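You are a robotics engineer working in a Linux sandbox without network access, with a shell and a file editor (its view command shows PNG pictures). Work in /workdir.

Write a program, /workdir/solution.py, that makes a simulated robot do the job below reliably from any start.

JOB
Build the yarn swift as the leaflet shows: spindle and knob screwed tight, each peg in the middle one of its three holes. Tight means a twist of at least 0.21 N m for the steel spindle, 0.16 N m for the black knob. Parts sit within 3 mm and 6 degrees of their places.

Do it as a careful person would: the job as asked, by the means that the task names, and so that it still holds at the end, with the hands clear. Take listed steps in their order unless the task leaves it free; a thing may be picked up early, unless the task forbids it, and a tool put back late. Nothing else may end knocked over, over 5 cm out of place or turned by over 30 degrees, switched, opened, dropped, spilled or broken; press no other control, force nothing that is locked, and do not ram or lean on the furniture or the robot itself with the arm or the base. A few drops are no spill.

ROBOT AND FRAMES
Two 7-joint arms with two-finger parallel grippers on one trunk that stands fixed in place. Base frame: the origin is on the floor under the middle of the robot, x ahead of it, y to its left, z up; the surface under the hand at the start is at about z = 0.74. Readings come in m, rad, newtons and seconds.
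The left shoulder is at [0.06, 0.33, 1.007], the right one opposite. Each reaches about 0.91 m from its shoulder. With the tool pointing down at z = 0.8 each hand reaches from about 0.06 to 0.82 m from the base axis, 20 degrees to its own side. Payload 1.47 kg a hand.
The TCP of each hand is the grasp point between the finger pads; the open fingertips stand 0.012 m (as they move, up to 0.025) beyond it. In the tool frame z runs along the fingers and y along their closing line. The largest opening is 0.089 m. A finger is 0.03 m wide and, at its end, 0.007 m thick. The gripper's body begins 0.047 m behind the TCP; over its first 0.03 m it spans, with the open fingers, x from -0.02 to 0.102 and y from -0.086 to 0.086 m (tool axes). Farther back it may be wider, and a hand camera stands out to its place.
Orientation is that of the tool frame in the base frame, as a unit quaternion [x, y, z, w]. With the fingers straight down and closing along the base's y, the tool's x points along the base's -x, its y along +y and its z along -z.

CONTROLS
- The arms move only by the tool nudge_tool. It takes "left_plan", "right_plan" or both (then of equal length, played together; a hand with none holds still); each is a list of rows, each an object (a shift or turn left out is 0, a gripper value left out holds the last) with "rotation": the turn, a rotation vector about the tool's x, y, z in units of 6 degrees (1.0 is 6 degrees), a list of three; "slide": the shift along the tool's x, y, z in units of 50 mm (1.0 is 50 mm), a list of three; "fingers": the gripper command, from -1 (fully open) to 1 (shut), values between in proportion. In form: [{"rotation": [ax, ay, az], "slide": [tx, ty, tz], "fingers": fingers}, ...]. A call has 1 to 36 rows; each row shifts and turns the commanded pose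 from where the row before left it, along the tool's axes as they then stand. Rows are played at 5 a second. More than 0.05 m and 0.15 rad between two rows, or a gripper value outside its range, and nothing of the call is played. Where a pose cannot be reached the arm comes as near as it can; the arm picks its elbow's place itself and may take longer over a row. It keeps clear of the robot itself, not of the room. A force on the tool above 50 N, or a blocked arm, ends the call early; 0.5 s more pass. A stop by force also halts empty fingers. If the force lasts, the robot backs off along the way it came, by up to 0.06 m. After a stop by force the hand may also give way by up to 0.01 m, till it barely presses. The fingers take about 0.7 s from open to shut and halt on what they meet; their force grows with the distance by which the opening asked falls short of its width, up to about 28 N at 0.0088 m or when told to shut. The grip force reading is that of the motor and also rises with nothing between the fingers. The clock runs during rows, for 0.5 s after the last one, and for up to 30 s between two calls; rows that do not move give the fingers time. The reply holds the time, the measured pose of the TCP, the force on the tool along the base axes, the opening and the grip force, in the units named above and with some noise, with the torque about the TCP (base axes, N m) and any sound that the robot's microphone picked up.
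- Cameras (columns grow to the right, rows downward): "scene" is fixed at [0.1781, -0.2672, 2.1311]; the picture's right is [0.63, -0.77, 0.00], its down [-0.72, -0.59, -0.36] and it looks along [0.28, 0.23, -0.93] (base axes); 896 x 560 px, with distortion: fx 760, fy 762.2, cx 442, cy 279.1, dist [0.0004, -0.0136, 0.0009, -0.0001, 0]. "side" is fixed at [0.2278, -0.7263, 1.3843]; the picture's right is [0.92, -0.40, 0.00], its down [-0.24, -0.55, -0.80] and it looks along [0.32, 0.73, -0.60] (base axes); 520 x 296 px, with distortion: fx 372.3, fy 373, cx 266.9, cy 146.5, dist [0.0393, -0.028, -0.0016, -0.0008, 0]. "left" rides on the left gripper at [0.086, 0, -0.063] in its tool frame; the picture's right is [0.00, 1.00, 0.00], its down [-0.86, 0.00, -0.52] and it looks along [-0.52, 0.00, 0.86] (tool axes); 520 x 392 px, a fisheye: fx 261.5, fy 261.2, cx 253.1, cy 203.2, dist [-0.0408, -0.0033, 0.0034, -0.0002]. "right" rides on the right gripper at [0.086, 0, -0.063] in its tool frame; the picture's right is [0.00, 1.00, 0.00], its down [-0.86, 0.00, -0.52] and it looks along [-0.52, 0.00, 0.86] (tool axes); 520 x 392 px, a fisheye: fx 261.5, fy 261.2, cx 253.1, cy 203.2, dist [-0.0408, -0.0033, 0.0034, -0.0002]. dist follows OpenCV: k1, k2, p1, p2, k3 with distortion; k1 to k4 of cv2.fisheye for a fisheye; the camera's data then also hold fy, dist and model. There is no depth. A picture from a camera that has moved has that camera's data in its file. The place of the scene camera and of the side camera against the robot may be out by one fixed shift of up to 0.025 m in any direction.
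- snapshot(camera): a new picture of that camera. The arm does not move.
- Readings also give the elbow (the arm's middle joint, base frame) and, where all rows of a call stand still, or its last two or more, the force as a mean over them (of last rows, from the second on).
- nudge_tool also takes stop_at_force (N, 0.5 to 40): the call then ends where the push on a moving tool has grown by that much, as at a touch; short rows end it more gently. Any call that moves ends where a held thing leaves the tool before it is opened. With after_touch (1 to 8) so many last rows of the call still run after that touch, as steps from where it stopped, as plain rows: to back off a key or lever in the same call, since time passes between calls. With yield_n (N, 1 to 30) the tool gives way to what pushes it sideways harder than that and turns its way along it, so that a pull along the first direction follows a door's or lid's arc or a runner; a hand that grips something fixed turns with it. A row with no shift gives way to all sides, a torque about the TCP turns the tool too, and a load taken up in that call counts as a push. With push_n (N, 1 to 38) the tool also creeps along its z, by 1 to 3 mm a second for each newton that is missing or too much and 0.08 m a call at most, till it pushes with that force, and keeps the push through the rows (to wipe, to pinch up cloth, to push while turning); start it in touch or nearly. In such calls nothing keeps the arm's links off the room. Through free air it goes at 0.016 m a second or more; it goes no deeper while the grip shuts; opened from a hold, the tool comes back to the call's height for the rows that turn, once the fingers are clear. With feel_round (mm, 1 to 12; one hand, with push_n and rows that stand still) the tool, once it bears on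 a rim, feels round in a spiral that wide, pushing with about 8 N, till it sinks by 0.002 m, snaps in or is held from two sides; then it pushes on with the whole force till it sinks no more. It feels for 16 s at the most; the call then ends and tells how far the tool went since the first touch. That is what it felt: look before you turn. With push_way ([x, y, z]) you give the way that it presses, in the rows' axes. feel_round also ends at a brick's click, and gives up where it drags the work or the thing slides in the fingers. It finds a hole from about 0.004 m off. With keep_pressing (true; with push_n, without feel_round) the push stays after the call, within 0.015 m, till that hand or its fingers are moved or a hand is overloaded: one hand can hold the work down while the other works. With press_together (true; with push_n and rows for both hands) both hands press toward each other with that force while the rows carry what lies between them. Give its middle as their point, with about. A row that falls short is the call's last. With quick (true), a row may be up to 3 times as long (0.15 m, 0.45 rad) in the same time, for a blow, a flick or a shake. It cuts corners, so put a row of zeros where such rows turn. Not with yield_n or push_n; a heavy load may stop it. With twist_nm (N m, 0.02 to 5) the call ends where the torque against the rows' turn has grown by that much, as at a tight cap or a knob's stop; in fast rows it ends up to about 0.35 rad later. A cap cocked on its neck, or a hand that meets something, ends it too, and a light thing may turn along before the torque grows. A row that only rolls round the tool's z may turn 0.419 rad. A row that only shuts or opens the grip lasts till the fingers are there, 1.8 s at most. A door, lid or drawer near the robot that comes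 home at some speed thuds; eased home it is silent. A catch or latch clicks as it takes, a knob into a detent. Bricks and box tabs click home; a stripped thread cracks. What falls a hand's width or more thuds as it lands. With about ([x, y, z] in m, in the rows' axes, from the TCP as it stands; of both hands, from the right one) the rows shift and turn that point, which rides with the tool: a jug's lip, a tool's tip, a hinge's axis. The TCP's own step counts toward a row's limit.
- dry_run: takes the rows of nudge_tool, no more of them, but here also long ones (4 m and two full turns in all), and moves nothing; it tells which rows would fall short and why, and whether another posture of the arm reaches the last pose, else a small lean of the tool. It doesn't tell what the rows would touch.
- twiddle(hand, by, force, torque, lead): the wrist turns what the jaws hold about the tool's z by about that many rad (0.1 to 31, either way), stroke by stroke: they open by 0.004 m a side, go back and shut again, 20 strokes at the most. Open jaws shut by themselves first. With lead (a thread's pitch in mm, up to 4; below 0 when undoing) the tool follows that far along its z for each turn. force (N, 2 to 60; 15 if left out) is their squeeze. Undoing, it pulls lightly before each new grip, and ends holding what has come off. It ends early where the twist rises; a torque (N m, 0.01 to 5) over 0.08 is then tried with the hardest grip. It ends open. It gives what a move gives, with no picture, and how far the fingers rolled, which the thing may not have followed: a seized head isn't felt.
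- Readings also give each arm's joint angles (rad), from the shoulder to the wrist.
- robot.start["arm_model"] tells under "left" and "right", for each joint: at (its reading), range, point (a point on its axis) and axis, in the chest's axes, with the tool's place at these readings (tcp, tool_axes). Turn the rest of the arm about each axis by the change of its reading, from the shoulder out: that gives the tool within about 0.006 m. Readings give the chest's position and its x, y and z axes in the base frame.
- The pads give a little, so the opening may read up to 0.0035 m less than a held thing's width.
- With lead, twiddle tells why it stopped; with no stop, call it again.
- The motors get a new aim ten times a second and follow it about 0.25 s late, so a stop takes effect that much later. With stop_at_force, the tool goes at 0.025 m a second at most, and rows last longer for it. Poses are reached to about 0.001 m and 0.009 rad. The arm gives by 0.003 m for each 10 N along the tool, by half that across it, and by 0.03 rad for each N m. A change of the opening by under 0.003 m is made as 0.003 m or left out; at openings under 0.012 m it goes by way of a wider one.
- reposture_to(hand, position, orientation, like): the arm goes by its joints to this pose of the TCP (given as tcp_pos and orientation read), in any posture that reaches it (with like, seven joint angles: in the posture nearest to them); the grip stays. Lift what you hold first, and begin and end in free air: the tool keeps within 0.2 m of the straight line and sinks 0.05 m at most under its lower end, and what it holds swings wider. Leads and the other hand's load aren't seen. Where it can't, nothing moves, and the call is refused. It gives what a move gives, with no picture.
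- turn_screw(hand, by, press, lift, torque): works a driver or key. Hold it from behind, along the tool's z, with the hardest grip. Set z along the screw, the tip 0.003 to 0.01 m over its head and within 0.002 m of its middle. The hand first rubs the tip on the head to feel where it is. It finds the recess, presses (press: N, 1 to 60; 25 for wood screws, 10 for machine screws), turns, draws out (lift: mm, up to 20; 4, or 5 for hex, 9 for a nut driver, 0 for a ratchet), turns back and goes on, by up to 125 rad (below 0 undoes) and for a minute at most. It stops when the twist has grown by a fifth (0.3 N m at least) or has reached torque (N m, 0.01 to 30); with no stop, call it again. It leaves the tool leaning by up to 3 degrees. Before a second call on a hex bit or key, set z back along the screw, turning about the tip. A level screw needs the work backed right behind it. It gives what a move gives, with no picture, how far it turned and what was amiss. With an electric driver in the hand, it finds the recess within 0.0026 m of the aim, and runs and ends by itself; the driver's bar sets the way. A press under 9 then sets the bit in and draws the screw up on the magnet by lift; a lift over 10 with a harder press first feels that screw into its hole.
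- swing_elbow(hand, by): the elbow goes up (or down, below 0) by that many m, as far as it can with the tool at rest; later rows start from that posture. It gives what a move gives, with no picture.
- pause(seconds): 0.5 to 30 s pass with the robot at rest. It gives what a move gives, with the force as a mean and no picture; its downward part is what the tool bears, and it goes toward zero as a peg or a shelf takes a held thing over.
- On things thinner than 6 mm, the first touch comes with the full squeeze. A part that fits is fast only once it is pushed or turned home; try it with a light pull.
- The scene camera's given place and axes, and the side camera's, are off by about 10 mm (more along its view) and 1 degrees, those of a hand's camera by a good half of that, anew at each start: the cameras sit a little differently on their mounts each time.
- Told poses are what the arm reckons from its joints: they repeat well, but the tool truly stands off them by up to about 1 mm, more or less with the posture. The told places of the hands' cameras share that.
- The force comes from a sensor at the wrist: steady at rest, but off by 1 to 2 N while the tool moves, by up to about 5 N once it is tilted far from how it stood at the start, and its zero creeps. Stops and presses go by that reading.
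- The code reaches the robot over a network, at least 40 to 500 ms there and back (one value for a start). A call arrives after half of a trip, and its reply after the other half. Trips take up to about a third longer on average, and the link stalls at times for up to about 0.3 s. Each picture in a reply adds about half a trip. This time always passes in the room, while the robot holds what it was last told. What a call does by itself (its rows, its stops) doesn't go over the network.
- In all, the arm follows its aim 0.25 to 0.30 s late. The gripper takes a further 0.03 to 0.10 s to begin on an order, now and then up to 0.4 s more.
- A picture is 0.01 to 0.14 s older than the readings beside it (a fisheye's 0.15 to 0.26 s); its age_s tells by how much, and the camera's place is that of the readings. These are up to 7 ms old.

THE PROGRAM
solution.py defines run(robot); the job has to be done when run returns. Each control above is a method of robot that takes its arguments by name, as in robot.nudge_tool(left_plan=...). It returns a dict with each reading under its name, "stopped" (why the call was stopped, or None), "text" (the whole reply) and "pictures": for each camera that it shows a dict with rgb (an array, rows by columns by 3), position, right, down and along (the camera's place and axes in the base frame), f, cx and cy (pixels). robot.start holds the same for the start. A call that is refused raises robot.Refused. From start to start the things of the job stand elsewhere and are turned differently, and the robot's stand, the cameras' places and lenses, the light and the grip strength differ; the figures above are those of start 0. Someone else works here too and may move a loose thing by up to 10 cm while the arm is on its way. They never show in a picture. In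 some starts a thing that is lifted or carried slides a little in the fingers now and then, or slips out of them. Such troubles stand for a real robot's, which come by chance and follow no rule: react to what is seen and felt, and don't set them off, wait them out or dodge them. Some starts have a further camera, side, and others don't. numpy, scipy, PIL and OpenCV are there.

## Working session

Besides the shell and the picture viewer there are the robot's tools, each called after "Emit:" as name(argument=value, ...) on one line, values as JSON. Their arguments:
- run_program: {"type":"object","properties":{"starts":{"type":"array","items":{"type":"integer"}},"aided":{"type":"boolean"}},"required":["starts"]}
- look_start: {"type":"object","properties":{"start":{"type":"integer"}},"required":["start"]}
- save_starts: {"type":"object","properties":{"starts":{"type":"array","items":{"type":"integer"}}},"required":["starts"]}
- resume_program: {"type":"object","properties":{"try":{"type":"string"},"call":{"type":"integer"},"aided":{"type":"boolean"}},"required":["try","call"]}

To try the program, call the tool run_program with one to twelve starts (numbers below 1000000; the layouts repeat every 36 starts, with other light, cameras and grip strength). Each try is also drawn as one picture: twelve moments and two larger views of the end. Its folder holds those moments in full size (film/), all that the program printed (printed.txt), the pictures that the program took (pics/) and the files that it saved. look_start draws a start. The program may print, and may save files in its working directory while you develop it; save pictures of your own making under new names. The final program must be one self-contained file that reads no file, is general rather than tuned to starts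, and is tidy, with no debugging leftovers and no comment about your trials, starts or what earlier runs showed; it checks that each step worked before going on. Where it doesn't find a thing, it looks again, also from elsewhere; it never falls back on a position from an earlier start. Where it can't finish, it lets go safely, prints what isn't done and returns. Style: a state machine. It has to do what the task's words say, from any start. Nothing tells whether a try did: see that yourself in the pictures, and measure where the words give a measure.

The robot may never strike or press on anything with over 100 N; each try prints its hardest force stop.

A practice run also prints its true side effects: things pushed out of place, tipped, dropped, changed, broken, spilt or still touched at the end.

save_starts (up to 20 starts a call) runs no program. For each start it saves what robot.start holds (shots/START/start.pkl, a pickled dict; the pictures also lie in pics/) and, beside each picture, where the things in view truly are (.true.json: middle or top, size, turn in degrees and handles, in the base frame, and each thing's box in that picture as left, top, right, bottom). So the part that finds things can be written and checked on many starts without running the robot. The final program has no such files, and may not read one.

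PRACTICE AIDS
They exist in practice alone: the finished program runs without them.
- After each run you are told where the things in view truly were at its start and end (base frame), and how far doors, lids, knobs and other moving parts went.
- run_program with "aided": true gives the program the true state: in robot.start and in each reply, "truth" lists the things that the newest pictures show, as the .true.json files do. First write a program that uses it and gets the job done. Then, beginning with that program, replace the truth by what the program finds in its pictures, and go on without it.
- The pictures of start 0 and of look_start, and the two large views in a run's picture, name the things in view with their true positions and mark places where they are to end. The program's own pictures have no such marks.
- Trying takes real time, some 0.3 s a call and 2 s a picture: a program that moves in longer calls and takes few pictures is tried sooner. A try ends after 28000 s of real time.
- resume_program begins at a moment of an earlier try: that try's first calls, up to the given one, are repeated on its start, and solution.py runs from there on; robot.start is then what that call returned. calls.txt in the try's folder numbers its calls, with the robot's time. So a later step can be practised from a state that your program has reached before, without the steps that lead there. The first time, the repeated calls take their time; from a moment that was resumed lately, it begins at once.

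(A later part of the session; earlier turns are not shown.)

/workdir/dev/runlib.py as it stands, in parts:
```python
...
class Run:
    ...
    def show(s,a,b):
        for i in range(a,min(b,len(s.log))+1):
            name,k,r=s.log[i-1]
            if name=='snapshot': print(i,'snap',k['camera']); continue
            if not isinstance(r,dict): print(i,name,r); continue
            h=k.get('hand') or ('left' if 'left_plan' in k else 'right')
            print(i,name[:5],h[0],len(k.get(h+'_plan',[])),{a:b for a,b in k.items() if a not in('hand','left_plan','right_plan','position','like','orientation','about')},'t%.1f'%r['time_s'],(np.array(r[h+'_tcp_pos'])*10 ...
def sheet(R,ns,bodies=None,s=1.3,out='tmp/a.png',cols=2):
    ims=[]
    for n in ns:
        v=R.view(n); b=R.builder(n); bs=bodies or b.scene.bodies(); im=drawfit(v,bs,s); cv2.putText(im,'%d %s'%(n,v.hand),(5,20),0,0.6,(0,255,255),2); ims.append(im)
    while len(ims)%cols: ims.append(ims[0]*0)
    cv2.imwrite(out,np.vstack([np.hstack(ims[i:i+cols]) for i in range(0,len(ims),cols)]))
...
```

```bash
cd /workdir; cat tmp/v1.py | head -20; python3 - <<'EOF'
import sys; sys.path.insert(0,'/workdir/dev')
from runlib import *
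R=Run('043_start95')
sheet(R,[344,349,351,357,368,375],s=1.0,cols=3)
R.show(345,358)
EOF
```

```text
import sys; sys.path.insert(0,'/workdir/dev')
from runlib import *
def snaps(R,after,k):
    return [i+1 for i,(n,_,_) in enumerate(R.log) if n=='snapshot' and i+1>after][:k]
if __name__=='__main__':
    ims=[]
    for a in sys.argv[1:]:
        run,after=a.split(':'); R=Run(run)
        for n in snaps(R,int(after),2):
            im=cv2.cvtColor(np.asarray(R.log[n-1][2]['pictures'][R.log[n-1][1]['camera']]['rgb']),cv2.COLOR_RGB2BGR).copy()
            cv2.putText(im,f'{run[4:]} {n}',(5,20),0,0.6,(0,255,255),2); ims.append(im)
    while len(ims)%4: ims.append(ims[0]*0)
    cv2.imwrite('/workdir/tmp/a.png',np.vstack([np.hstack(ims[i:i+4]) for i in range(0,len(ims),4)]))
345 nudge l 15 {'stop_at_force': 4} t818.0 [ 391.6 -169.7  842.6] F [0.1, -0.7, -1.1] M [0.12, 0.02, 0.0] w57.5 
346 nudge l 1 {} t819.8 [ 391.6 -169.7  842.6] F [0.0, -0.7, -1.0] M [0.11, 0.02, 0.01] w28.1 
347 nudge l 20 {} t824.4 [461.6  27.  842.4] F [-1.2, -0.7, -0.4] M [0.01, -0.01, -0.14] w28.1 
348 nudge l 9 {} t827.3 [461.9  27.7 902.1] F [0.3, -0.4, -1.2] M [0.05, 0.03, 0.0] w57.5 
349 snap left
350 nudge l 14 {} t831.8 [661.2 263.2 883.6] F [0.2, -0.6, -1.2] M [0.1, 0.03, 0.0] w43.5 
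351 snap left
352 nudge l 18 {'stop_at_force': 4} t836.3 [661.2 264.4 810. ] F [0.0, -0.5, -0.9] M [0.08, 0.0, 0.0] w43.5 
353 nudge l 3 {} t837.6 [661.  264.  811.1] F [0.3, -0.5, -0.9] M [0.09, 0.03, 0.0] w43.5 
354 nudge l 1 {} t838.8 [661. 264. 811.] F [0.2, -0.3, -1.1] M [0.06, 0.02, 0.0] w14.0 
355 nudge l 4 {} t840.3 [661.2 263.8 841.3] F [0.2, -0.5, -1.2] M [0.09, 0.04, 0.0] w14.0 
356 nudge r 14 {} t844.0 [ 589.  -245.7  901.9] F [0.0, -0.4, 0.0] M [0.07, 0.01, 0.02] w57.5 
357 snap right
358 nudge r 26 {'stop_at_force': 4} t856.8 [ 386.4 -174.5  845.9] F [0.4, -0.4, 0.7] M [0.03, 0.09, 0.04] w57.5 
```

View /workdir/tmp/a.png

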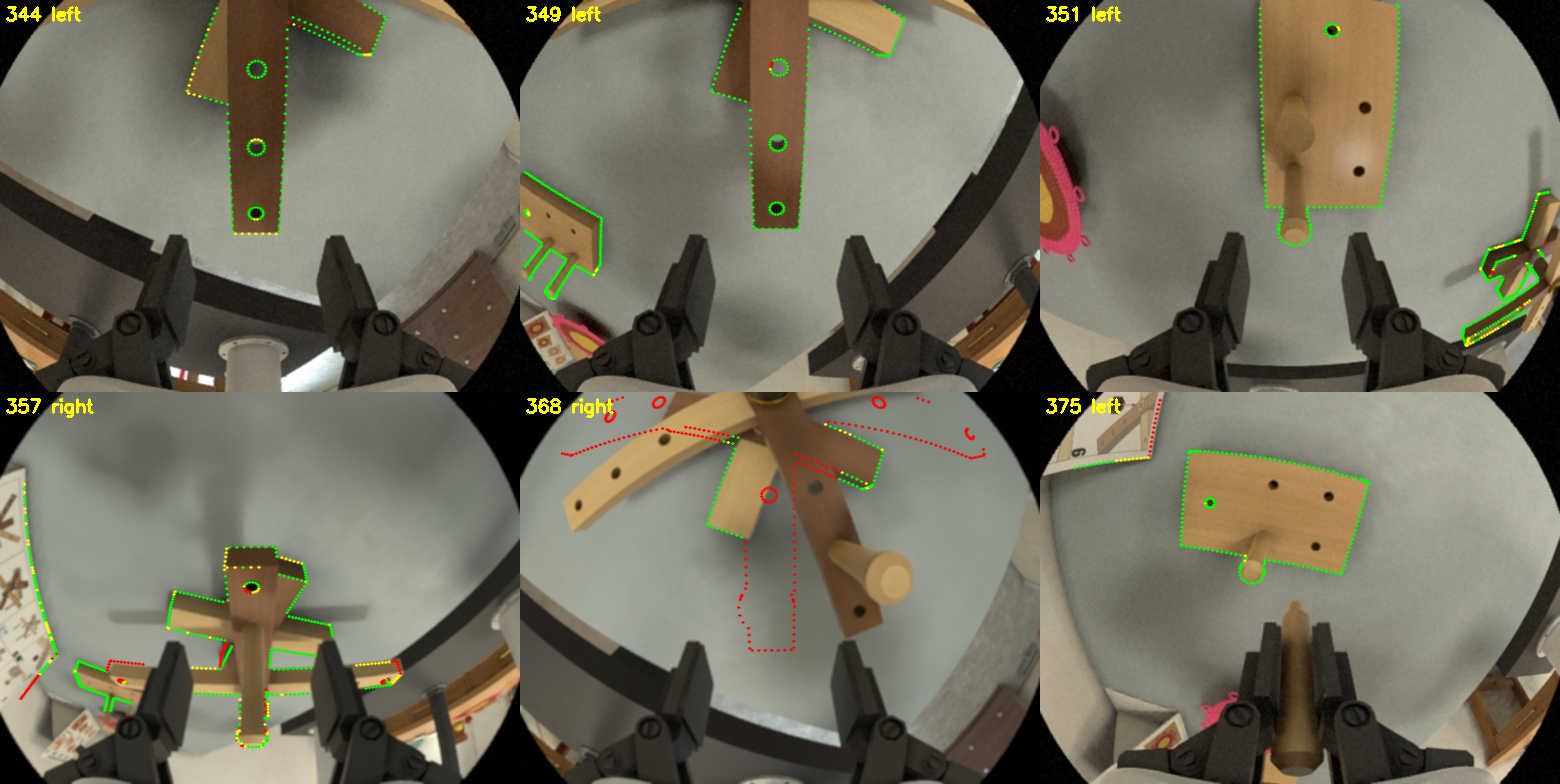

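```bash
cd /workdir; sed -n 1,290p src/b_vision.py
```

```text
# ---------------------------------------------------------------------------------------------
# Pictures
# ---------------------------------------------------------------------------------------------

WARM = ("beech", "walnut", "brass")
# The materials against which a part's outline cannot be made out.
ALIKE = {"beech": WARM, "walnut": WARM, "brass": ("brass",), "black": ("black",)}


def ramp(value, low, high):
    return np.clip((value - low) / (high - low), 0, 1).astype(np.float32)


def sample(image, pixels):
    pixels = np.asarray(pixels, np.float32)
    return cv2.remap(image, pixels[..., 0], pixels[..., 1], cv2.INTER_LINEAR, borderMode=cv2.BORDER_REPLICATE)


def told_mount(picture, tool_pose):
    """The camera's pose in the tool frame, as the robot tells it."""
    axes = Rotation.from_matrix(np.c_[picture["right"], picture["down"], picture["along"]]).as_matrix()
    return inverse(tool_pose) @ pose(axes, picture["position"])


class View:
    """A hand camera's picture, with the grippers as they stood when it was taken."""

    def __init__(self, picture, hand, mount, grippers):
        self.hand, self.grippers = hand, grippers
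        self.tool = grippers[HANDS.index(hand)].pose
        self.pose = self.tool @ mount
        self.focal = np.array([picture["f"], picture.get("fy", picture["f"])])
        self.centre = np.array([picture["cx"], picture["cy"]])
        self.lens = np.r_[picture["dist"][3::-1], 1.0]
        self.rgb = cv2.GaussianBlur(np.asarray(picture["rgb"], np.float32), (0, 0), 0.6)
        self.size = np.array(self.rgb.shape[1::-1])
        self.classify()

    @property
    def eye(self):
        return self.pose[:3, 3]

    def pixels(self, points, camera=None):
        q = apply(inverse(self.pose if camera is None else camera), points)
        off_axis = norm(q[..., :2]) + 1e-12
        angle = np.arctan2(off_axis, q[..., 2])
        return q[..., :2] * (angle * np.polyval(self.lens, angle ** 2) / off_axis)[..., None] * self.focal + self.centre

    def rays(self, pixels):
        q = (pixels - self.centre) / self.focal
        reach = angle = norm(q) + 1e-12
        for _ in range(6):
            angle = reach / np.polyval(self.lens, angle ** 2)
        local = np.concatenate([q * (np.sin(angle) / reach)[..., None], np.cos(angle)[..., None]], -1)
        return local @ self.pose[:3, :3].T

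    def shows(self, pixels, margin=4):
        inside = ((pixels > margin) & (pixels < self.size - 1 - margin)).all(-1)
        return inside & (norm((pixels - self.centre) / self.focal) < 0.98)

    @cached_property
    def grain(self):
        """The strength of the edge at each pixel, times the cosine and sine of twice its direction."""
        down, right = np.gradient(np.log(cv2.GaussianBlur(self.rgb, (0, 0), 0.7) + 8), axis=(0, 1))
        strength = (right ** 2 + down ** 2).sum(2) + 0.04 ** 2
        return np.dstack([(right ** 2 - down ** 2).sum(2), 2 * (right * down).sum(2)]) * (self.open / strength)[..., None]

    def classify(self):
        """Sorts the pixels into materials by their tint against the table's."""
        logs = np.log(cv2.GaussianBlur(self.rgb, (0, 0), 0.7) + 4)
        orange, red = logs[..., 0] - logs[..., 2], logs[..., 0] - logs[..., 1]
        rows, columns = np.mgrid[2:self.size[1]:4, 2:self.size[0]:4]
        grid = np.stack([columns, rows], -1)
        rays = self.rays(grid)
        hidden = np.any([np.isfinite(body.cast(self.eye, rays.reshape(-1, 3))) for body in self.grippers], 0)
        hidden = cv2.dilate(hidden.reshape(rows.shape).astype(np.uint8), np.ones((5, 5)))
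        self.open = 1 - cv2.resize(hidden.astype(np.float32), tuple(self.size))
        spots = self.eye + rays * ((TABLE - self.eye[2]) / np.minimum(rays[..., 2], -0.01))[..., None]
        table = (self.shows(grid) & (hidden == 0) & (orange[rows, columns] < 0.42)
                 & (np.abs(spots[..., 0] - 0.53) < 0.25) & (np.abs(spots[..., 1]) < 0.36))
        tints = [np.median(t[rows, columns][table]) for t in (orange, red)] if table.sum() > 300 else (0.12, 0.02)
        orange, red = orange - tints[0], red - tints[1]
        self.warmth = self.rgb[..., 0] - np.float32(np.exp(tints[0] + 0.05)) * self.rgb[..., 2]
        warm = ramp(orange, 0.28, 0.45)
        walnut = ramp(red - 0.10 - 0.37 * orange, -0.02, 0.02)
        brass = ramp(0.30 * orange - red, -0.03, 0.03)
        self.light = logs[..., 1]
        self.materials = {"warm": warm, "walnut": warm * walnut, "brass": warm * brass,
                          "beech": warm * (1 - walnut) * (1 - brass), "table": ramp(np.abs(red), 0.06, 0.03),
                          "coloured": np.maximum(warm, ramp(np.maximum(np.abs(red), -orange), 0.25, 0.4))}


# ---------------------------------------------------------------------------------------------
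# Fitting a part's outline to pictures
# ---------------------------------------------------------------------------------------------

@dataclass
class Trace:
    """Points of a part's outline in one view, and where the picture has its edges beside them."""
    view: View
    points: np.ndarray
    outward: np.ndarray
    normals: np.ndarray
    edges: np.ndarray
    found: np.ndarray

    def misses(self, part_pose, camera=None):
        """How many pixels each point lies outside of its edge."""
        return (self.view.pixels(apply(part_pose, self.points), camera) * self.normals).sum(1) - self.edges


def outline(view, body, others):
    """The part's visible outline and hole rims.

    Gives the points and their outward directions in the part's frame, the same in the picture,
    and which of them have shade beyond them.
    """
    shape, eye = body.shape, apply(inverse(body.pose), view.eye)
    points, tangents, facing = shape.edges
    flanks = shape.flanks(eye)
    points, tangents = np.vstack([points, flanks]), np.vstack([tangents, np.tile(UP, (len(flanks), 1))])
    facing = np.r_[facing, np.zeros(len(flanks))]
    depth, rays = norm(points - eye), unit(points - eye)
    across = unit(np.cross(rays, tangents))
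    ahead, behind = (shape.cast(eye, rays + side * 2e-4 * across) for side in (1, -1))
    rim = (facing * rays[:, 2] < -0.3) & (ahead > depth - 0.5 * MM)
    keep = rim | ((facing == 0) & (np.isfinite(ahead) != np.isfinite(behind)))
    sign = np.where(rim, np.sign((across * np.cross(UP, tangents)).sum(1)), np.where(np.isfinite(ahead), -1, 1))
    shaded = rim
    if shape.material == "walnut" and len(shape.boxes):
        # Dark side faces merge with their shadows, so the top face's border is used as well.
        up, half = np.rint(body.pose[2, :3]), np.ptp(shape.corners, axis=0) / 2
        from_top = points - shape.middle - up * half
        crease = ~keep & (np.abs(from_top @ up) < 0.1 * MM) & (np.abs(from_top) > half - 0.1 * MM).any(1)
        keep, shaded, sign = keep | crease, rim | crease, np.where(crease, np.sign((across * from_top).sum(1)), sign)
    points, rim, shaded, depth, outward = (a[keep] for a in (points, rim, shaded, depth, across * sign[:, None]))
    rays, across = rays[keep] @ body.pose[:3, :3].T, outward @ body.pose[:3, :3].T
    pixels = view.pixels(view.eye + rays)
    along = unit(view.pixels(view.eye + rays + 1e-3 * np.cross(across, rays)) - pixels)
    normals = along[:, ::-1] * [1, -1]
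    normals *= np.sign(((view.pixels(view.eye + rays + 1e-3 * across) - pixels) * normals).sum(1))[:, None]

    keep = view.shows(pixels)
    inner, outer = unit(rays - 0.008 * across), unit(rays + 0.012 * across)
    for other in others + (view.grippers if body.kind != "fingertips" else []):
        towards = other.middle - view.eye
        if other is body or not keep.any() or norm(np.cross(rays[keep], towards)).min() > other.shape.radius + 0.01:
            continue
        beside = other.cast(view.eye, outer)
        keep &= np.minimum(other.cast(view.eye, inner), beside) > depth
        if other.shape.material in ALIKE.get(shape.material, ()):
            keep &= rim | np.isinf(beside)
    return points[keep], outward[keep], pixels[keep], normals[keep], shaded[keep]


def trace(view, body, others, reach):
    """Looks for the part's edges within reach pixels of where they should be."""
    points, outward, pixels, normals, shaded = outline(view, body, others)
    if len(points) < 6:
        return None
    offsets = np.arange(-reach - 2.5, reach + 2.51, 0.5)
    spots = pixels[:, None] + normals[:, None] * offsets[:, None]
    rgb = sample(view.rgb, spots)

    def fall(profile):
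        return profile[:, :-4] - profile[:, 4:]

    if body.shape.material in WARM:
        warmth = sample(view.warmth, spots)
        rough = np.maximum(shaded[:, None] * fall(np.log(rgb[..., 0] + 20)) / 0.2, fall(warmth / (rgb[..., 0] + 30)) / 0.08)
        fine = fall(warmth)
    elif body.shape.material == "black":
        rough, fine = -fall(np.log(rgb[..., 0] + 8)) / 0.09, -fall(rgb[..., 0])
    else:
        rough = fine = np.abs(fall(np.log(rgb + 8))).max(-1) / 0.06
    offsets = offsets[2:-2]
    peak = (rough[:, 3:-3] >= rough[:, 2:-4]) & (rough[:, 3:-3] >= rough[:, 4:-2])
    merit = np.minimum(rough[:, 3:-3], 2.0) * peak * np.exp(-0.5 * (offsets[3:-3] / reach) ** 2)
    best = merit.argmax(1) + 3
    rows = np.arange(len(best))
    window = best[:, None] + np.arange(-3, 4)
    mass = fine[rows[:, None], window]
    mass = np.maximum(mass - 0.5 * mass.max(1, keepdims=True), 0) + 1e-9
    where = (mass * offsets[window]).sum(1) / mass.sum(1)
    found = (rough[rows, best] > 1) & (merit.max(1) > 0)
    return Trace(view, points, outward, normals, (pixels * normals).sum(1) + where, found)


def solve(errors, traces, spread, tolerance, x):
    """A robust least-squares step from x. errors(x): the traces' errors; spread: x's prior about zero."""
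    weights = np.concatenate([t.found * min(1.0, 30 / max(t.found.sum(), 1)) / 0.4 ** 2 for t in traces])
    start = errors(x)
    slopes = np.array([(errors(x + 1e-3 * step) - start) / 1e-3 for step in np.diag(spread)]).T
    step = np.zeros(len(x))
    for scale in tolerance * np.array([4, 2, 1, 1, 1]):
        weighed = slopes.T * weights / (1 + ((start + slopes @ step) / scale) ** 2) ** 2
        step = -np.linalg.solve(weighed @ slopes + np.eye(len(x)), weighed @ start + x / spread)
    return x + step * spread


@dataclass
class Match:
    """A fitted part. share: how much of its outline the pictures bear out, in the worst direction."""
    body: Body
    share: float
    count: int
    shown: int

    def __bool__(self):
        return bool(self.share > (0.42 if self.body.shape.material in ("steel", "paper") else 0.5) and self.count >= 12)

    @property
    def merit(self):
        return self.share * self.count ** 0.25

    @property
    def refuted(self):
        """Whether the pictures show the place well, and the part is not there."""
        return self.shown >= 25 and self.share < 0.3


def judge(body, views, others, riders=()):
    agree, weights = [np.zeros(0)], [np.zeros((0, 3))]
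    for each, view in itertools.product([body, *riders], views):
        slack = np.clip(0.9 * MM * view.focal[0] / norm(each.middle - view.eye), 1.0, 1.7)
        if t := trace(view, each, others, round(3 * slack)):
            agree.append(t.found * ramp(np.abs(t.misses(each.pose)) / slack, 2.2, 1.0))
            weights.append((t.outward @ each.pose[:3, :3].T @ body.pose[:3, :3]) ** 2)
    agree, weights = np.concatenate(agree), np.vstack(weights)
    shares = (agree @ weights + 4 * agree.sum() / max(len(agree), 1)) / (weights.sum(0) + 4)
    return Match(body, shares.min(), int(agree.sum()), len(agree))


def fit(body, views, others, spread, axes=None, reaches=(8, 5, 3, 3), riders=()):
    """Fits a part, and riders that are joined to it, to the views.

    spread: how far it may shift (mm) along, and turn (degrees) about, each of the axes.
    """
    spread = np.r_[np.array(spread) * [MM, MM, MM, DEG, DEG, DEG], 0.5] + 1e-7
    frame, group = pose(axes, body.middle), [body, *riders]
    others = [other for other in others if other not in group]

    def change(y):
        return frame @ shift(*y[:3]) @ turn(*y[3:6]) @ inverse(frame)

    def errors(y):
        move = change(y)
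        return np.concatenate([t.misses(move @ each.pose) + y[6] for each, t in traces])

    x = np.zeros(7)
    for reach in (*reaches, None):
        now = [each.at(change(x) @ each.pose) for each in group]
        traces = [(each, t) for each, placed in zip(group, now) for view in views
                  if reach and (t := trace(view, placed, others + now, reach))]
        if not traces:
            return judge(now[0], views, others + now, now[1:])
        x = solve(errors, [t for _, t in traces], spread, 0.25 * reach, x)


LYING, STANDING = (15, 15, 0, 0, 0, 8), (1, 1, 1, 1, 1, 0)


# ---------------------------------------------------------------------------------------------
# Searching the table
# ---------------------------------------------------------------------------------------------

CELL = 2 * MM
WHOLE_TABLE = np.array([[0.15, -0.62], [1.0, 0.62]])


class Plan:
    """The views laid onto a level plane, as maps whose rows run along x and columns along y."""

    def __init__(self, views, bounds, height, known):
        self.origin = np.maximum(bounds[0], WHOLE_TABLE[0])
        counts = np.maximum(np.ceil((np.minimum(bounds[1], WHOLE_TABLE[1]) - self.origin) / CELL), 2).astype(int)
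        self.spots = np.dstack([*(np.mgrid[:counts[0], :counts[1]] * CELL + self.origin[:, None, None]),
                                np.full(counts, height)])
        self.layers = []
        for view in views:
            pixels = view.pixels(self.spots)
            steep = (view.eye[2] - height) / norm(self.spots - view.eye)
            weight = (view.shows(pixels) * sample(view.open, pixels) * ramp(steep, 0.4, 1.0) ** 2).astype(np.float32)
            taken = np.zeros(counts, np.uint8)
            for body in known:
                for hull in body.shape.hulls:
                    corners = apply(body.pose, hull)
                    stretch = (view.eye[2] - height) / np.maximum(view.eye[2] - corners[:, 2:], 0.01)
```

```bash
cd /workdir; ls; wc -l src/*.py; cat src/e_scene.py
```

```text
dev
pics
runs
shots
solution.py
src
start0
tmp
   312 src/a_geometry.py
   556 src/b_vision.py
   203 src/c_arms.py
   315 src/d_plan.py
   327 src/e_scene.py
   453 src/f_skills.py
   426 src/g_machine.py
  2592 total


# ---------------------------------------------------------------------------------------------
# The job and the table
# ---------------------------------------------------------------------------------------------

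@dataclass(frozen=True)
class Step:
    """One part of the leaflet.

    home: the height of its underside when it is fitted; entry: that height where it first meets what
    takes it; drive: how much of the way is screwed or pressed; on: the part that takes it; along: the
    bar from which its angle is taken; torque: the twist at which it is tight.
    """
    name: str
    kind: str
    home: float
    entry: float
    on: str = None
    along: str = "beech foot"
    angle: float = 0.0
    radius: float = 0.0
    drive: float = 0.0
    torque: float = 0.0


STEPS = [
    Step("beech foot", "beech foot", 0.0, 0.0),
    Step("walnut foot", "walnut foot", 0.0, 26 * MM, "beech foot", angle=90 * DEG),
    Step("spindle", "spindle", 5 * MM, 26 * MM, "walnut foot", drive=7 * MM, torque=0.21),
    Step("spacer", "spacer", 42 * MM, 113 * MM, "spindle"),
    Step("lower ring", "ring", 68 * MM, 113 * MM, "spindle"),
    Step("beech arm", "beech arm", 76 * MM, 113 * MM, "spindle", angle=45 * DEG),
    Step("walnut arm", "walnut arm", 76 * MM, 104 * MM, "spindle", "beech arm", 90 * DEG),
    Step("upper ring", "ring", 94 * MM, 113 * MM, "spindle"),
    Step("knob", "knob", 103 * MM, 113 * MM, "spindle", drive=8 * MM, torque=0.16),
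    *(Step(f"peg {k + 1}", "peg", 79 * MM, 94 * MM, BARS[k % 2], BARS[k % 2], k // 2 * np.pi, PEG_RADIUS, 15 * MM)
      for k in range(4)),
]
STEP = {step.name: step for step in STEPS}
FEET_ROOM, ARMS_ROOM = 0.125, 0.19
SEARCH_ORDER = (*BARS, "block", "peg", "leaflet", "spacer", "ring", "knob", "spindle")


class Swift:
    """The swift as far as it is built: its centre, each bar's yaw, and how far each part is from home."""

    def __init__(self, centre, yaw):
        self.centre, self.yaws, self.fitted, self.tight = centre, {"beech foot": yaw}, {}, set()
        self.lost = False

    def pending(self):
        return [step for step in STEPS if step not in self.fitted]

    def screws(self):
        return [step for step in STEPS if step.torque and step in self.fitted]

    def seat(self, step):
        yaw = self.yaws.get(step.kind, self.yaws.get(step.along, 0.0) + step.angle)
        return shift(*self.centre) @ turn(z=yaw) @ shift(step.radius, 0, step.home)

    def add(self, step, gap=0.0):
        if step.kind in BARS:
            self.yaws[step.kind] = bearing(self.seat(step)[:3, 0])
        self.fitted[step] = gap
        if gap > PITCH:
            self.tight.discard(step)

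    def bodies(self):
        return {step.name: part(step.kind, moved(self.seat(step), gap * UP)) for step, gap in self.fitted.items()}

    def spin(self, kinds, angle):
        for kind in set(kinds) & set(self.yaws):
            self.yaws[kind] += angle

    def likeliest_spin(self, kinds, views):
        """The turn of these bars at which the views show most of their wood."""
        angles, bodies = np.arange(-90, 90, 2) * DEG, self.bodies()
        covers = [bodies[kind] for kind in ARMS if kind in bodies and kind not in kinds]
        merit = -np.abs(angles)
        for body, view in itertools.product([bodies[kind] for kind in kinds], views):
            skin = body.skin()
            top = skin[skin[:, 2] > skin[:, 2].max() - MM][::2]
            points = np.array([apply(turned_about(np.eye(4), self.centre, angle), top) for angle in angles])
            pixels = view.pixels(points)
            wood = sample(view.materials[body.shape.material] * view.open, pixels) * view.shows(pixels)
            for cover in covers:
                wood *= np.isinf(cover.cast(view.eye, unit(points - view.eye).reshape(-1, 3))).reshape(wood.shape)
            merit += wood.sum(1)
        return angles[merit.argmax()]

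    def fit_cross(self, kinds, views, others):
        """The best fit of the arms or of the feet, which may have spun and shifted since they were seen."""
        def attempt(angle, reaches):
            first, *riders = [bodies[kind].at(turned_about(bodies[kind].pose, self.centre, angle)) for kind in kinds]
            return fit(first, views, others, LYING, reaches=(*reaches, 8, 5, 3, 3), riders=riders)

        bodies = self.bodies()
        others = others + [bodies[name] for name in bodies if name not in kinds]
        match = attempt(0.0, ())
        if match.share > 0.7:
            return match
        spin = self.likeliest_spin(kinds, views)
        return max(match, attempt(spin, ()), attempt(spin, (22, 14)), key=lambda m: m.share)

    def locate(self, views, others):
        """Refits the swift to the views. True if they bear it out."""
        before, matches = (self.centre, dict(self.yaws)), []
        for kinds in filter(None, ([kind for kind in cross if STEP[kind] in self.fitted] for cross in (ARMS, FEET))):
            matches.append(match := self.fit_cross(kinds, views, others))
            note("cross", kinds[0], match.share, match.count, match.shown)  #DEV
            if match.share > 0.3 and match.count >= 12:
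                self.spin(kinds, wrap(bearing(match.body.pose[:3, 0]) - self.yaws[kinds[0]]))
            if good := list(filter(None, matches)):
                self.centre = np.r_[np.average([m.body.place[:2] for m in good], 0, [m.count for m in good]), TABLE]
        if not any(matches) or any(match.refuted for match in matches):
            self.centre, self.yaws = before
            return False
        for kind in (kind for kind in BARS if STEP[kind] in self.fitted):
            bodies = self.bodies()
            if match := fit(bodies[kind], views, others + list(bodies.values()), (1, 1, 0, 0, 0, 1.5), reaches=(5, 3, 3)):
                self.yaws[kind] = bearing(match.body.pose[:3, 0])
        return True

    def search(self, views, others):
        """Looks for the swift around its last place; True if it is found."""
        close, before = nearest(views, self.centre, 4), self.centre
        if self.locate(close, others):
            return True
        top = STEP["beech arm" if STEP["beech arm"] in self.fitted else "beech foot"]
        for guess in candidates(top.kind, np.eye(4), views, others, around(before, 0.32), TABLE + top.home, 4):
            self.centre = guess[:3, 3] - top.home * UP
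            if self.locate(nearest(views, self.centre, 4), others):
                return True
        self.centre = before
        return False

    def recover(self, views, others):
        """Finds the lost swift again, if need be without the bar that was fitted last."""
        self.lost = not self.search(views, others)
        last = list(self.fitted)[-1]
        if self.lost and last.kind in BARS:
            gap = self.fitted.pop(last)
            if self.fitted and not self.search(views, others):
                self.fitted[last] = gap
            else:
                self.lost = False


class Scene:
    """All that is known to be on the table."""

    def __init__(self):
        self.loose, self.socketed, self.fixtures = [], {}, {}
        self.clutter = np.zeros((0, 3))
        self.area = self.swift = None

    def around_swift(self):
        return self.loose + list(self.fixtures.values())

    def bodies(self, but=()):
        """Everything but the given loose parts and the fitted parts of the given names."""
        built = self.swift.bodies() if self.swift else {}
        return [body for body in self.around_swift() if body not in but] + [built[name] for name in built if name not in but]

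    def move(self, body, new_pose):
        """Gives a thing a new pose; the pegs go with their block."""
        body.pose = new_pose
        for peg, socket in self.socketed.items():
            peg.pose = self.fixtures["block"].pose @ shift(*socket)

    def remove(self, body):
        """Forgets a loose part, or the block with the pegs in it."""
        if body.kind == "block":
            del self.fixtures["block"]
            for peg in list(self.socketed):
                self.remove(peg)
        else:
            self.loose.remove(body)
            self.socketed.pop(body, None)

    def avoid(self, body):
        """Keeps the place of this body free from now on."""
        self.clutter = np.vstack([self.clutter, body.skin()])

    def missing(self, carried):
        """The kinds of thing whose place is not known, one entry for each."""
        wanted = Counter(["block", "leaflet"] + [step.kind for step in (self.swift.pending() if self.swift else STEPS)])
        wanted -= Counter(body.kind for body in self.around_swift() + carried)
        return ["swift"] * bool(self.swift and self.swift.lost) + sorted(wanted.elements(), key=SEARCH_ORDER.index)

    def take_stock(self, views, carried, place):
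        """Brings the scene up to date with the views. Gives the kinds that are still missing.

        place: where a part may have fallen, or None.
        """
        if self.swift and self.swift.lost:
            self.swift.recover(views, self.around_swift())
        for body in [body for body in self.around_swift() if body.kind != "leaflet"]:
            if body in self.around_swift():
                self.verify(body, nearest(views, body.middle, 4, 0.45))
        for kind in self.missing(carried):
            if kind != "swift":
                self.find(kind, views, place)
        return self.missing(carried)

    def verify(self, body, views):
        """Refits a thing, or forgets it if it is gone."""
        match = fit(body, views, self.bodies(), STANDING if body in self.socketed else LYING, reaches=(5, 4, 3, 3))
        if match.refuted:
            note("gone", body.kind, match.share, match.shown)  #DEV
            self.remove(body)
        elif match and body not in self.socketed:
            self.move(body, match.body.pose)

    def find(self, kind, views, place):
        """Searches for one missing thing and adds it to the scene."""
        known, block = self.bodies(), self.fixtures.get("block")
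        if kind in ("block", "leaflet"):
            if found := (search_block if kind == "block" else search_leaflet)(views, known):
                self.fixtures[kind] = found
            return
        if kind == "peg" and block:
            sockets = [socket for socket in PEG_SOCKETS if socket not in self.socketed.values()]
            pegs = [part(kind, block.pose @ shift(*socket)) for socket in sockets]
            shares = [fit(peg, nearest(views, peg.middle, 5), known, STANDING, reaches=(4, 3)).share for peg in pegs]
            if max(shares, default=0) > 0.35:
                self.loose.append(pegs[np.argmax(shares)])
                self.socketed[self.loose[-1]] = sockets[np.argmax(shares)]
                return
        found = (kind == "spindle" and block and search_spindle_at(block, views, known)
                 or search(kind, ATTITUDES[kind][:1], views, known))
        if place is not None and not (found and found.share > 0.85):
            rivals = [found, self.search_seats(kind, views, known), search(kind, ATTITUDES[kind][1:], views, known)]
            found, fallen = best_of(rivals, []), search_fallen(kind, views, known, place)
            note("rivals", [r and (np.round(r.body.middle * 1000), round(np.degrees(lean(r.body.pose))), round(r.share, 2), r.count) for r in rivals + [fallen]])  #DEV
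            if fallen and not (found and found.share > 0.88 * fallen.share):
                found = fallen
        note("find", kind, found and found.body.middle * 1000, found and np.degrees(lean(found.body.pose)), found and found.share)  #DEV
        if found:
            self.loose.append(found.body)

    def search_seats(self, kind, views, known):
        """The best match for a part that has come to rest at, or over, its seat in the swift, or None."""
        steps = [step for step in self.swift.pending()[:4] if step.kind == kind] if self.swift else []
        notch = SHAPES[kind].middle[2] if kind in BARS else 0.0
        guesses = [part(kind, moved(self.swift.seat(step), height * UP))
                   for step in steps for height in {0.0, notch, step.drive, step.entry - step.home}]
        return best_of([fit(guess, nearest(views, guess.middle, 4), known, (1, 1, 2, 2, 2, 3)) for guess in guesses], self.loose)

    def distance(self, body, place):
        """How near the part comes to the upright line through a place."""
        return norm((body.skin() - place)[:, :2]).min()

    def parts_for(self, step):
        """The loose parts that suit a step: those out of their sockets first, then the nearest."""
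        return sorted((body for body in self.loose if body.kind == step.kind),
                      key=lambda body: (body in self.socketed, self.distance(body, self.swift.centre)))

    def neighbours(self, body):
        """The parts that lie close beside one, the closest first."""
        gaps = {other: -overlap(body, other) for other in self.loose if other is not body and other not in self.socketed}
        return sorted((other for other in gaps if gaps[other] < 0.025), key=gaps.get)

    def adopt(self, step):
        """Takes a loose part for fitted if it lies at the step's seat, or has only to be driven home. True if there is one."""
        for body in self.parts_for(step):
            seat = part(step.kind, self.swift.seat(step))
            gap = np.clip((body.middle - seat.middle)[2], 0, step.drive)
            if seat.distance(body.skin() - gap * UP).max() < 3 * MM:
                self.remove(body)
                self.swift.add(step, gap)
                return True
        return False

    def in_the_way(self, swift, step):
        """The loose parts that must be moved before this step."""
        if STEPS.index(step) > STEPS.index(STEP["beech arm"]):
            return []
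        room = ARMS_ROOM if step.kind == "beech arm" else FEET_ROOM
        seat = part("beech foot", swift.seat(STEPS[0]))
        return [body for body in self.loose if body.kind not in (step.kind, "peg") and
                (overlap(seat, body) > -0.03 if body.kind == "walnut foot" else self.distance(body, swift.centre) < room)]

    def lay_out(self, views):
        """Notes how far the table can be used and what else stands on it, and chooses the site.

        Toward the wall and on the right, where the floor can look like it, it is used as far as the parts lie.
        """
        self.clutter = search_clutter(views, self.bodies())
        parts = np.vstack([body.skin() for body in self.loose])
        table = np.vstack([search_table(views), parts])
        self.area = np.array([[table[:, 0].min() + 0.04, parts[:, 1].min() + 0.015], [parts[:, 0].max(), table[:, 1].max() - 0.04]])
        self.swift = self.choose_site()
        note("site", self.swift.centre, np.degrees(self.swift.yaws["beech foot"]))  #DEV

    def choose_site(self):
        """The swift at a place that both hands reach well and that takes the least clearing."""
        foot = next(body for body in self.loose if body.kind == "beech foot")
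        grid = np.mgrid[0.42:0.621:0.01, -0.16:0.161:0.01, TABLE:TABLE + 0.5].reshape(3, -1).T
        places = np.vstack([grid, foot.place])

        def distances(points):
            return cKDTree(points[:, :2]).query(places[:, :2])[0]

        costs = norm((places[:, :2] - [0.52, -0.02]) / [0.10, 0.13]) ** 2 + np.r_[np.ones(len(grid)), 0]
        costs[-1] += 100 * ((places[-1] < grid.min(0)) | (places[-1] > grid.max(0)))[:2].any()
        costs += 30 * np.maximum(self.area[0] + [0.14, 0.1] - places[:, :2], 0).sum(1)
        for body in self.fixtures.values():
            costs += 100 * np.maximum((0.15 if body.kind == "block" else 0.24) - distances(body.skin()), 0)
        rings = []
        for body in self.loose:
            away = distances(body.skin())
            if body.kind == "peg":
                costs += 100 * np.maximum(0.20 - away, 0) + 10 * np.maximum(0.23 - away, 0)
            elif body.kind == "ring":
                rings.append(away)
            elif not body.kind.endswith("foot"):
                room = ARMS_ROOM if body.kind in ("walnut arm", "knob") else FEET_ROOM
                costs += (away < room + 0.004) * (1.5 if body.kind in BARS else 1.0)
            elif body is not foot:
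                costs[:-1] += 1.2 * (away[:-1] < 0.07)
        costs += (np.sort(rings, 0) < np.array([[FEET_ROOM], [ARMS_ROOM]]) + 0.004).sum(0)
        if costs.argmin() == len(grid):
            return Swift(foot.place.copy(), bearing(foot.pose[:3, 0]))
        sites = [Swift(places[costs.argmin()], yaw * DEG) for yaw in (70, 160, 55, 145, 85, 175, 40, 130, 100, 10, 25, 115)]
        return min(sites, key=lambda swift: len(self.in_the_way(swift, STEPS[0])))
```

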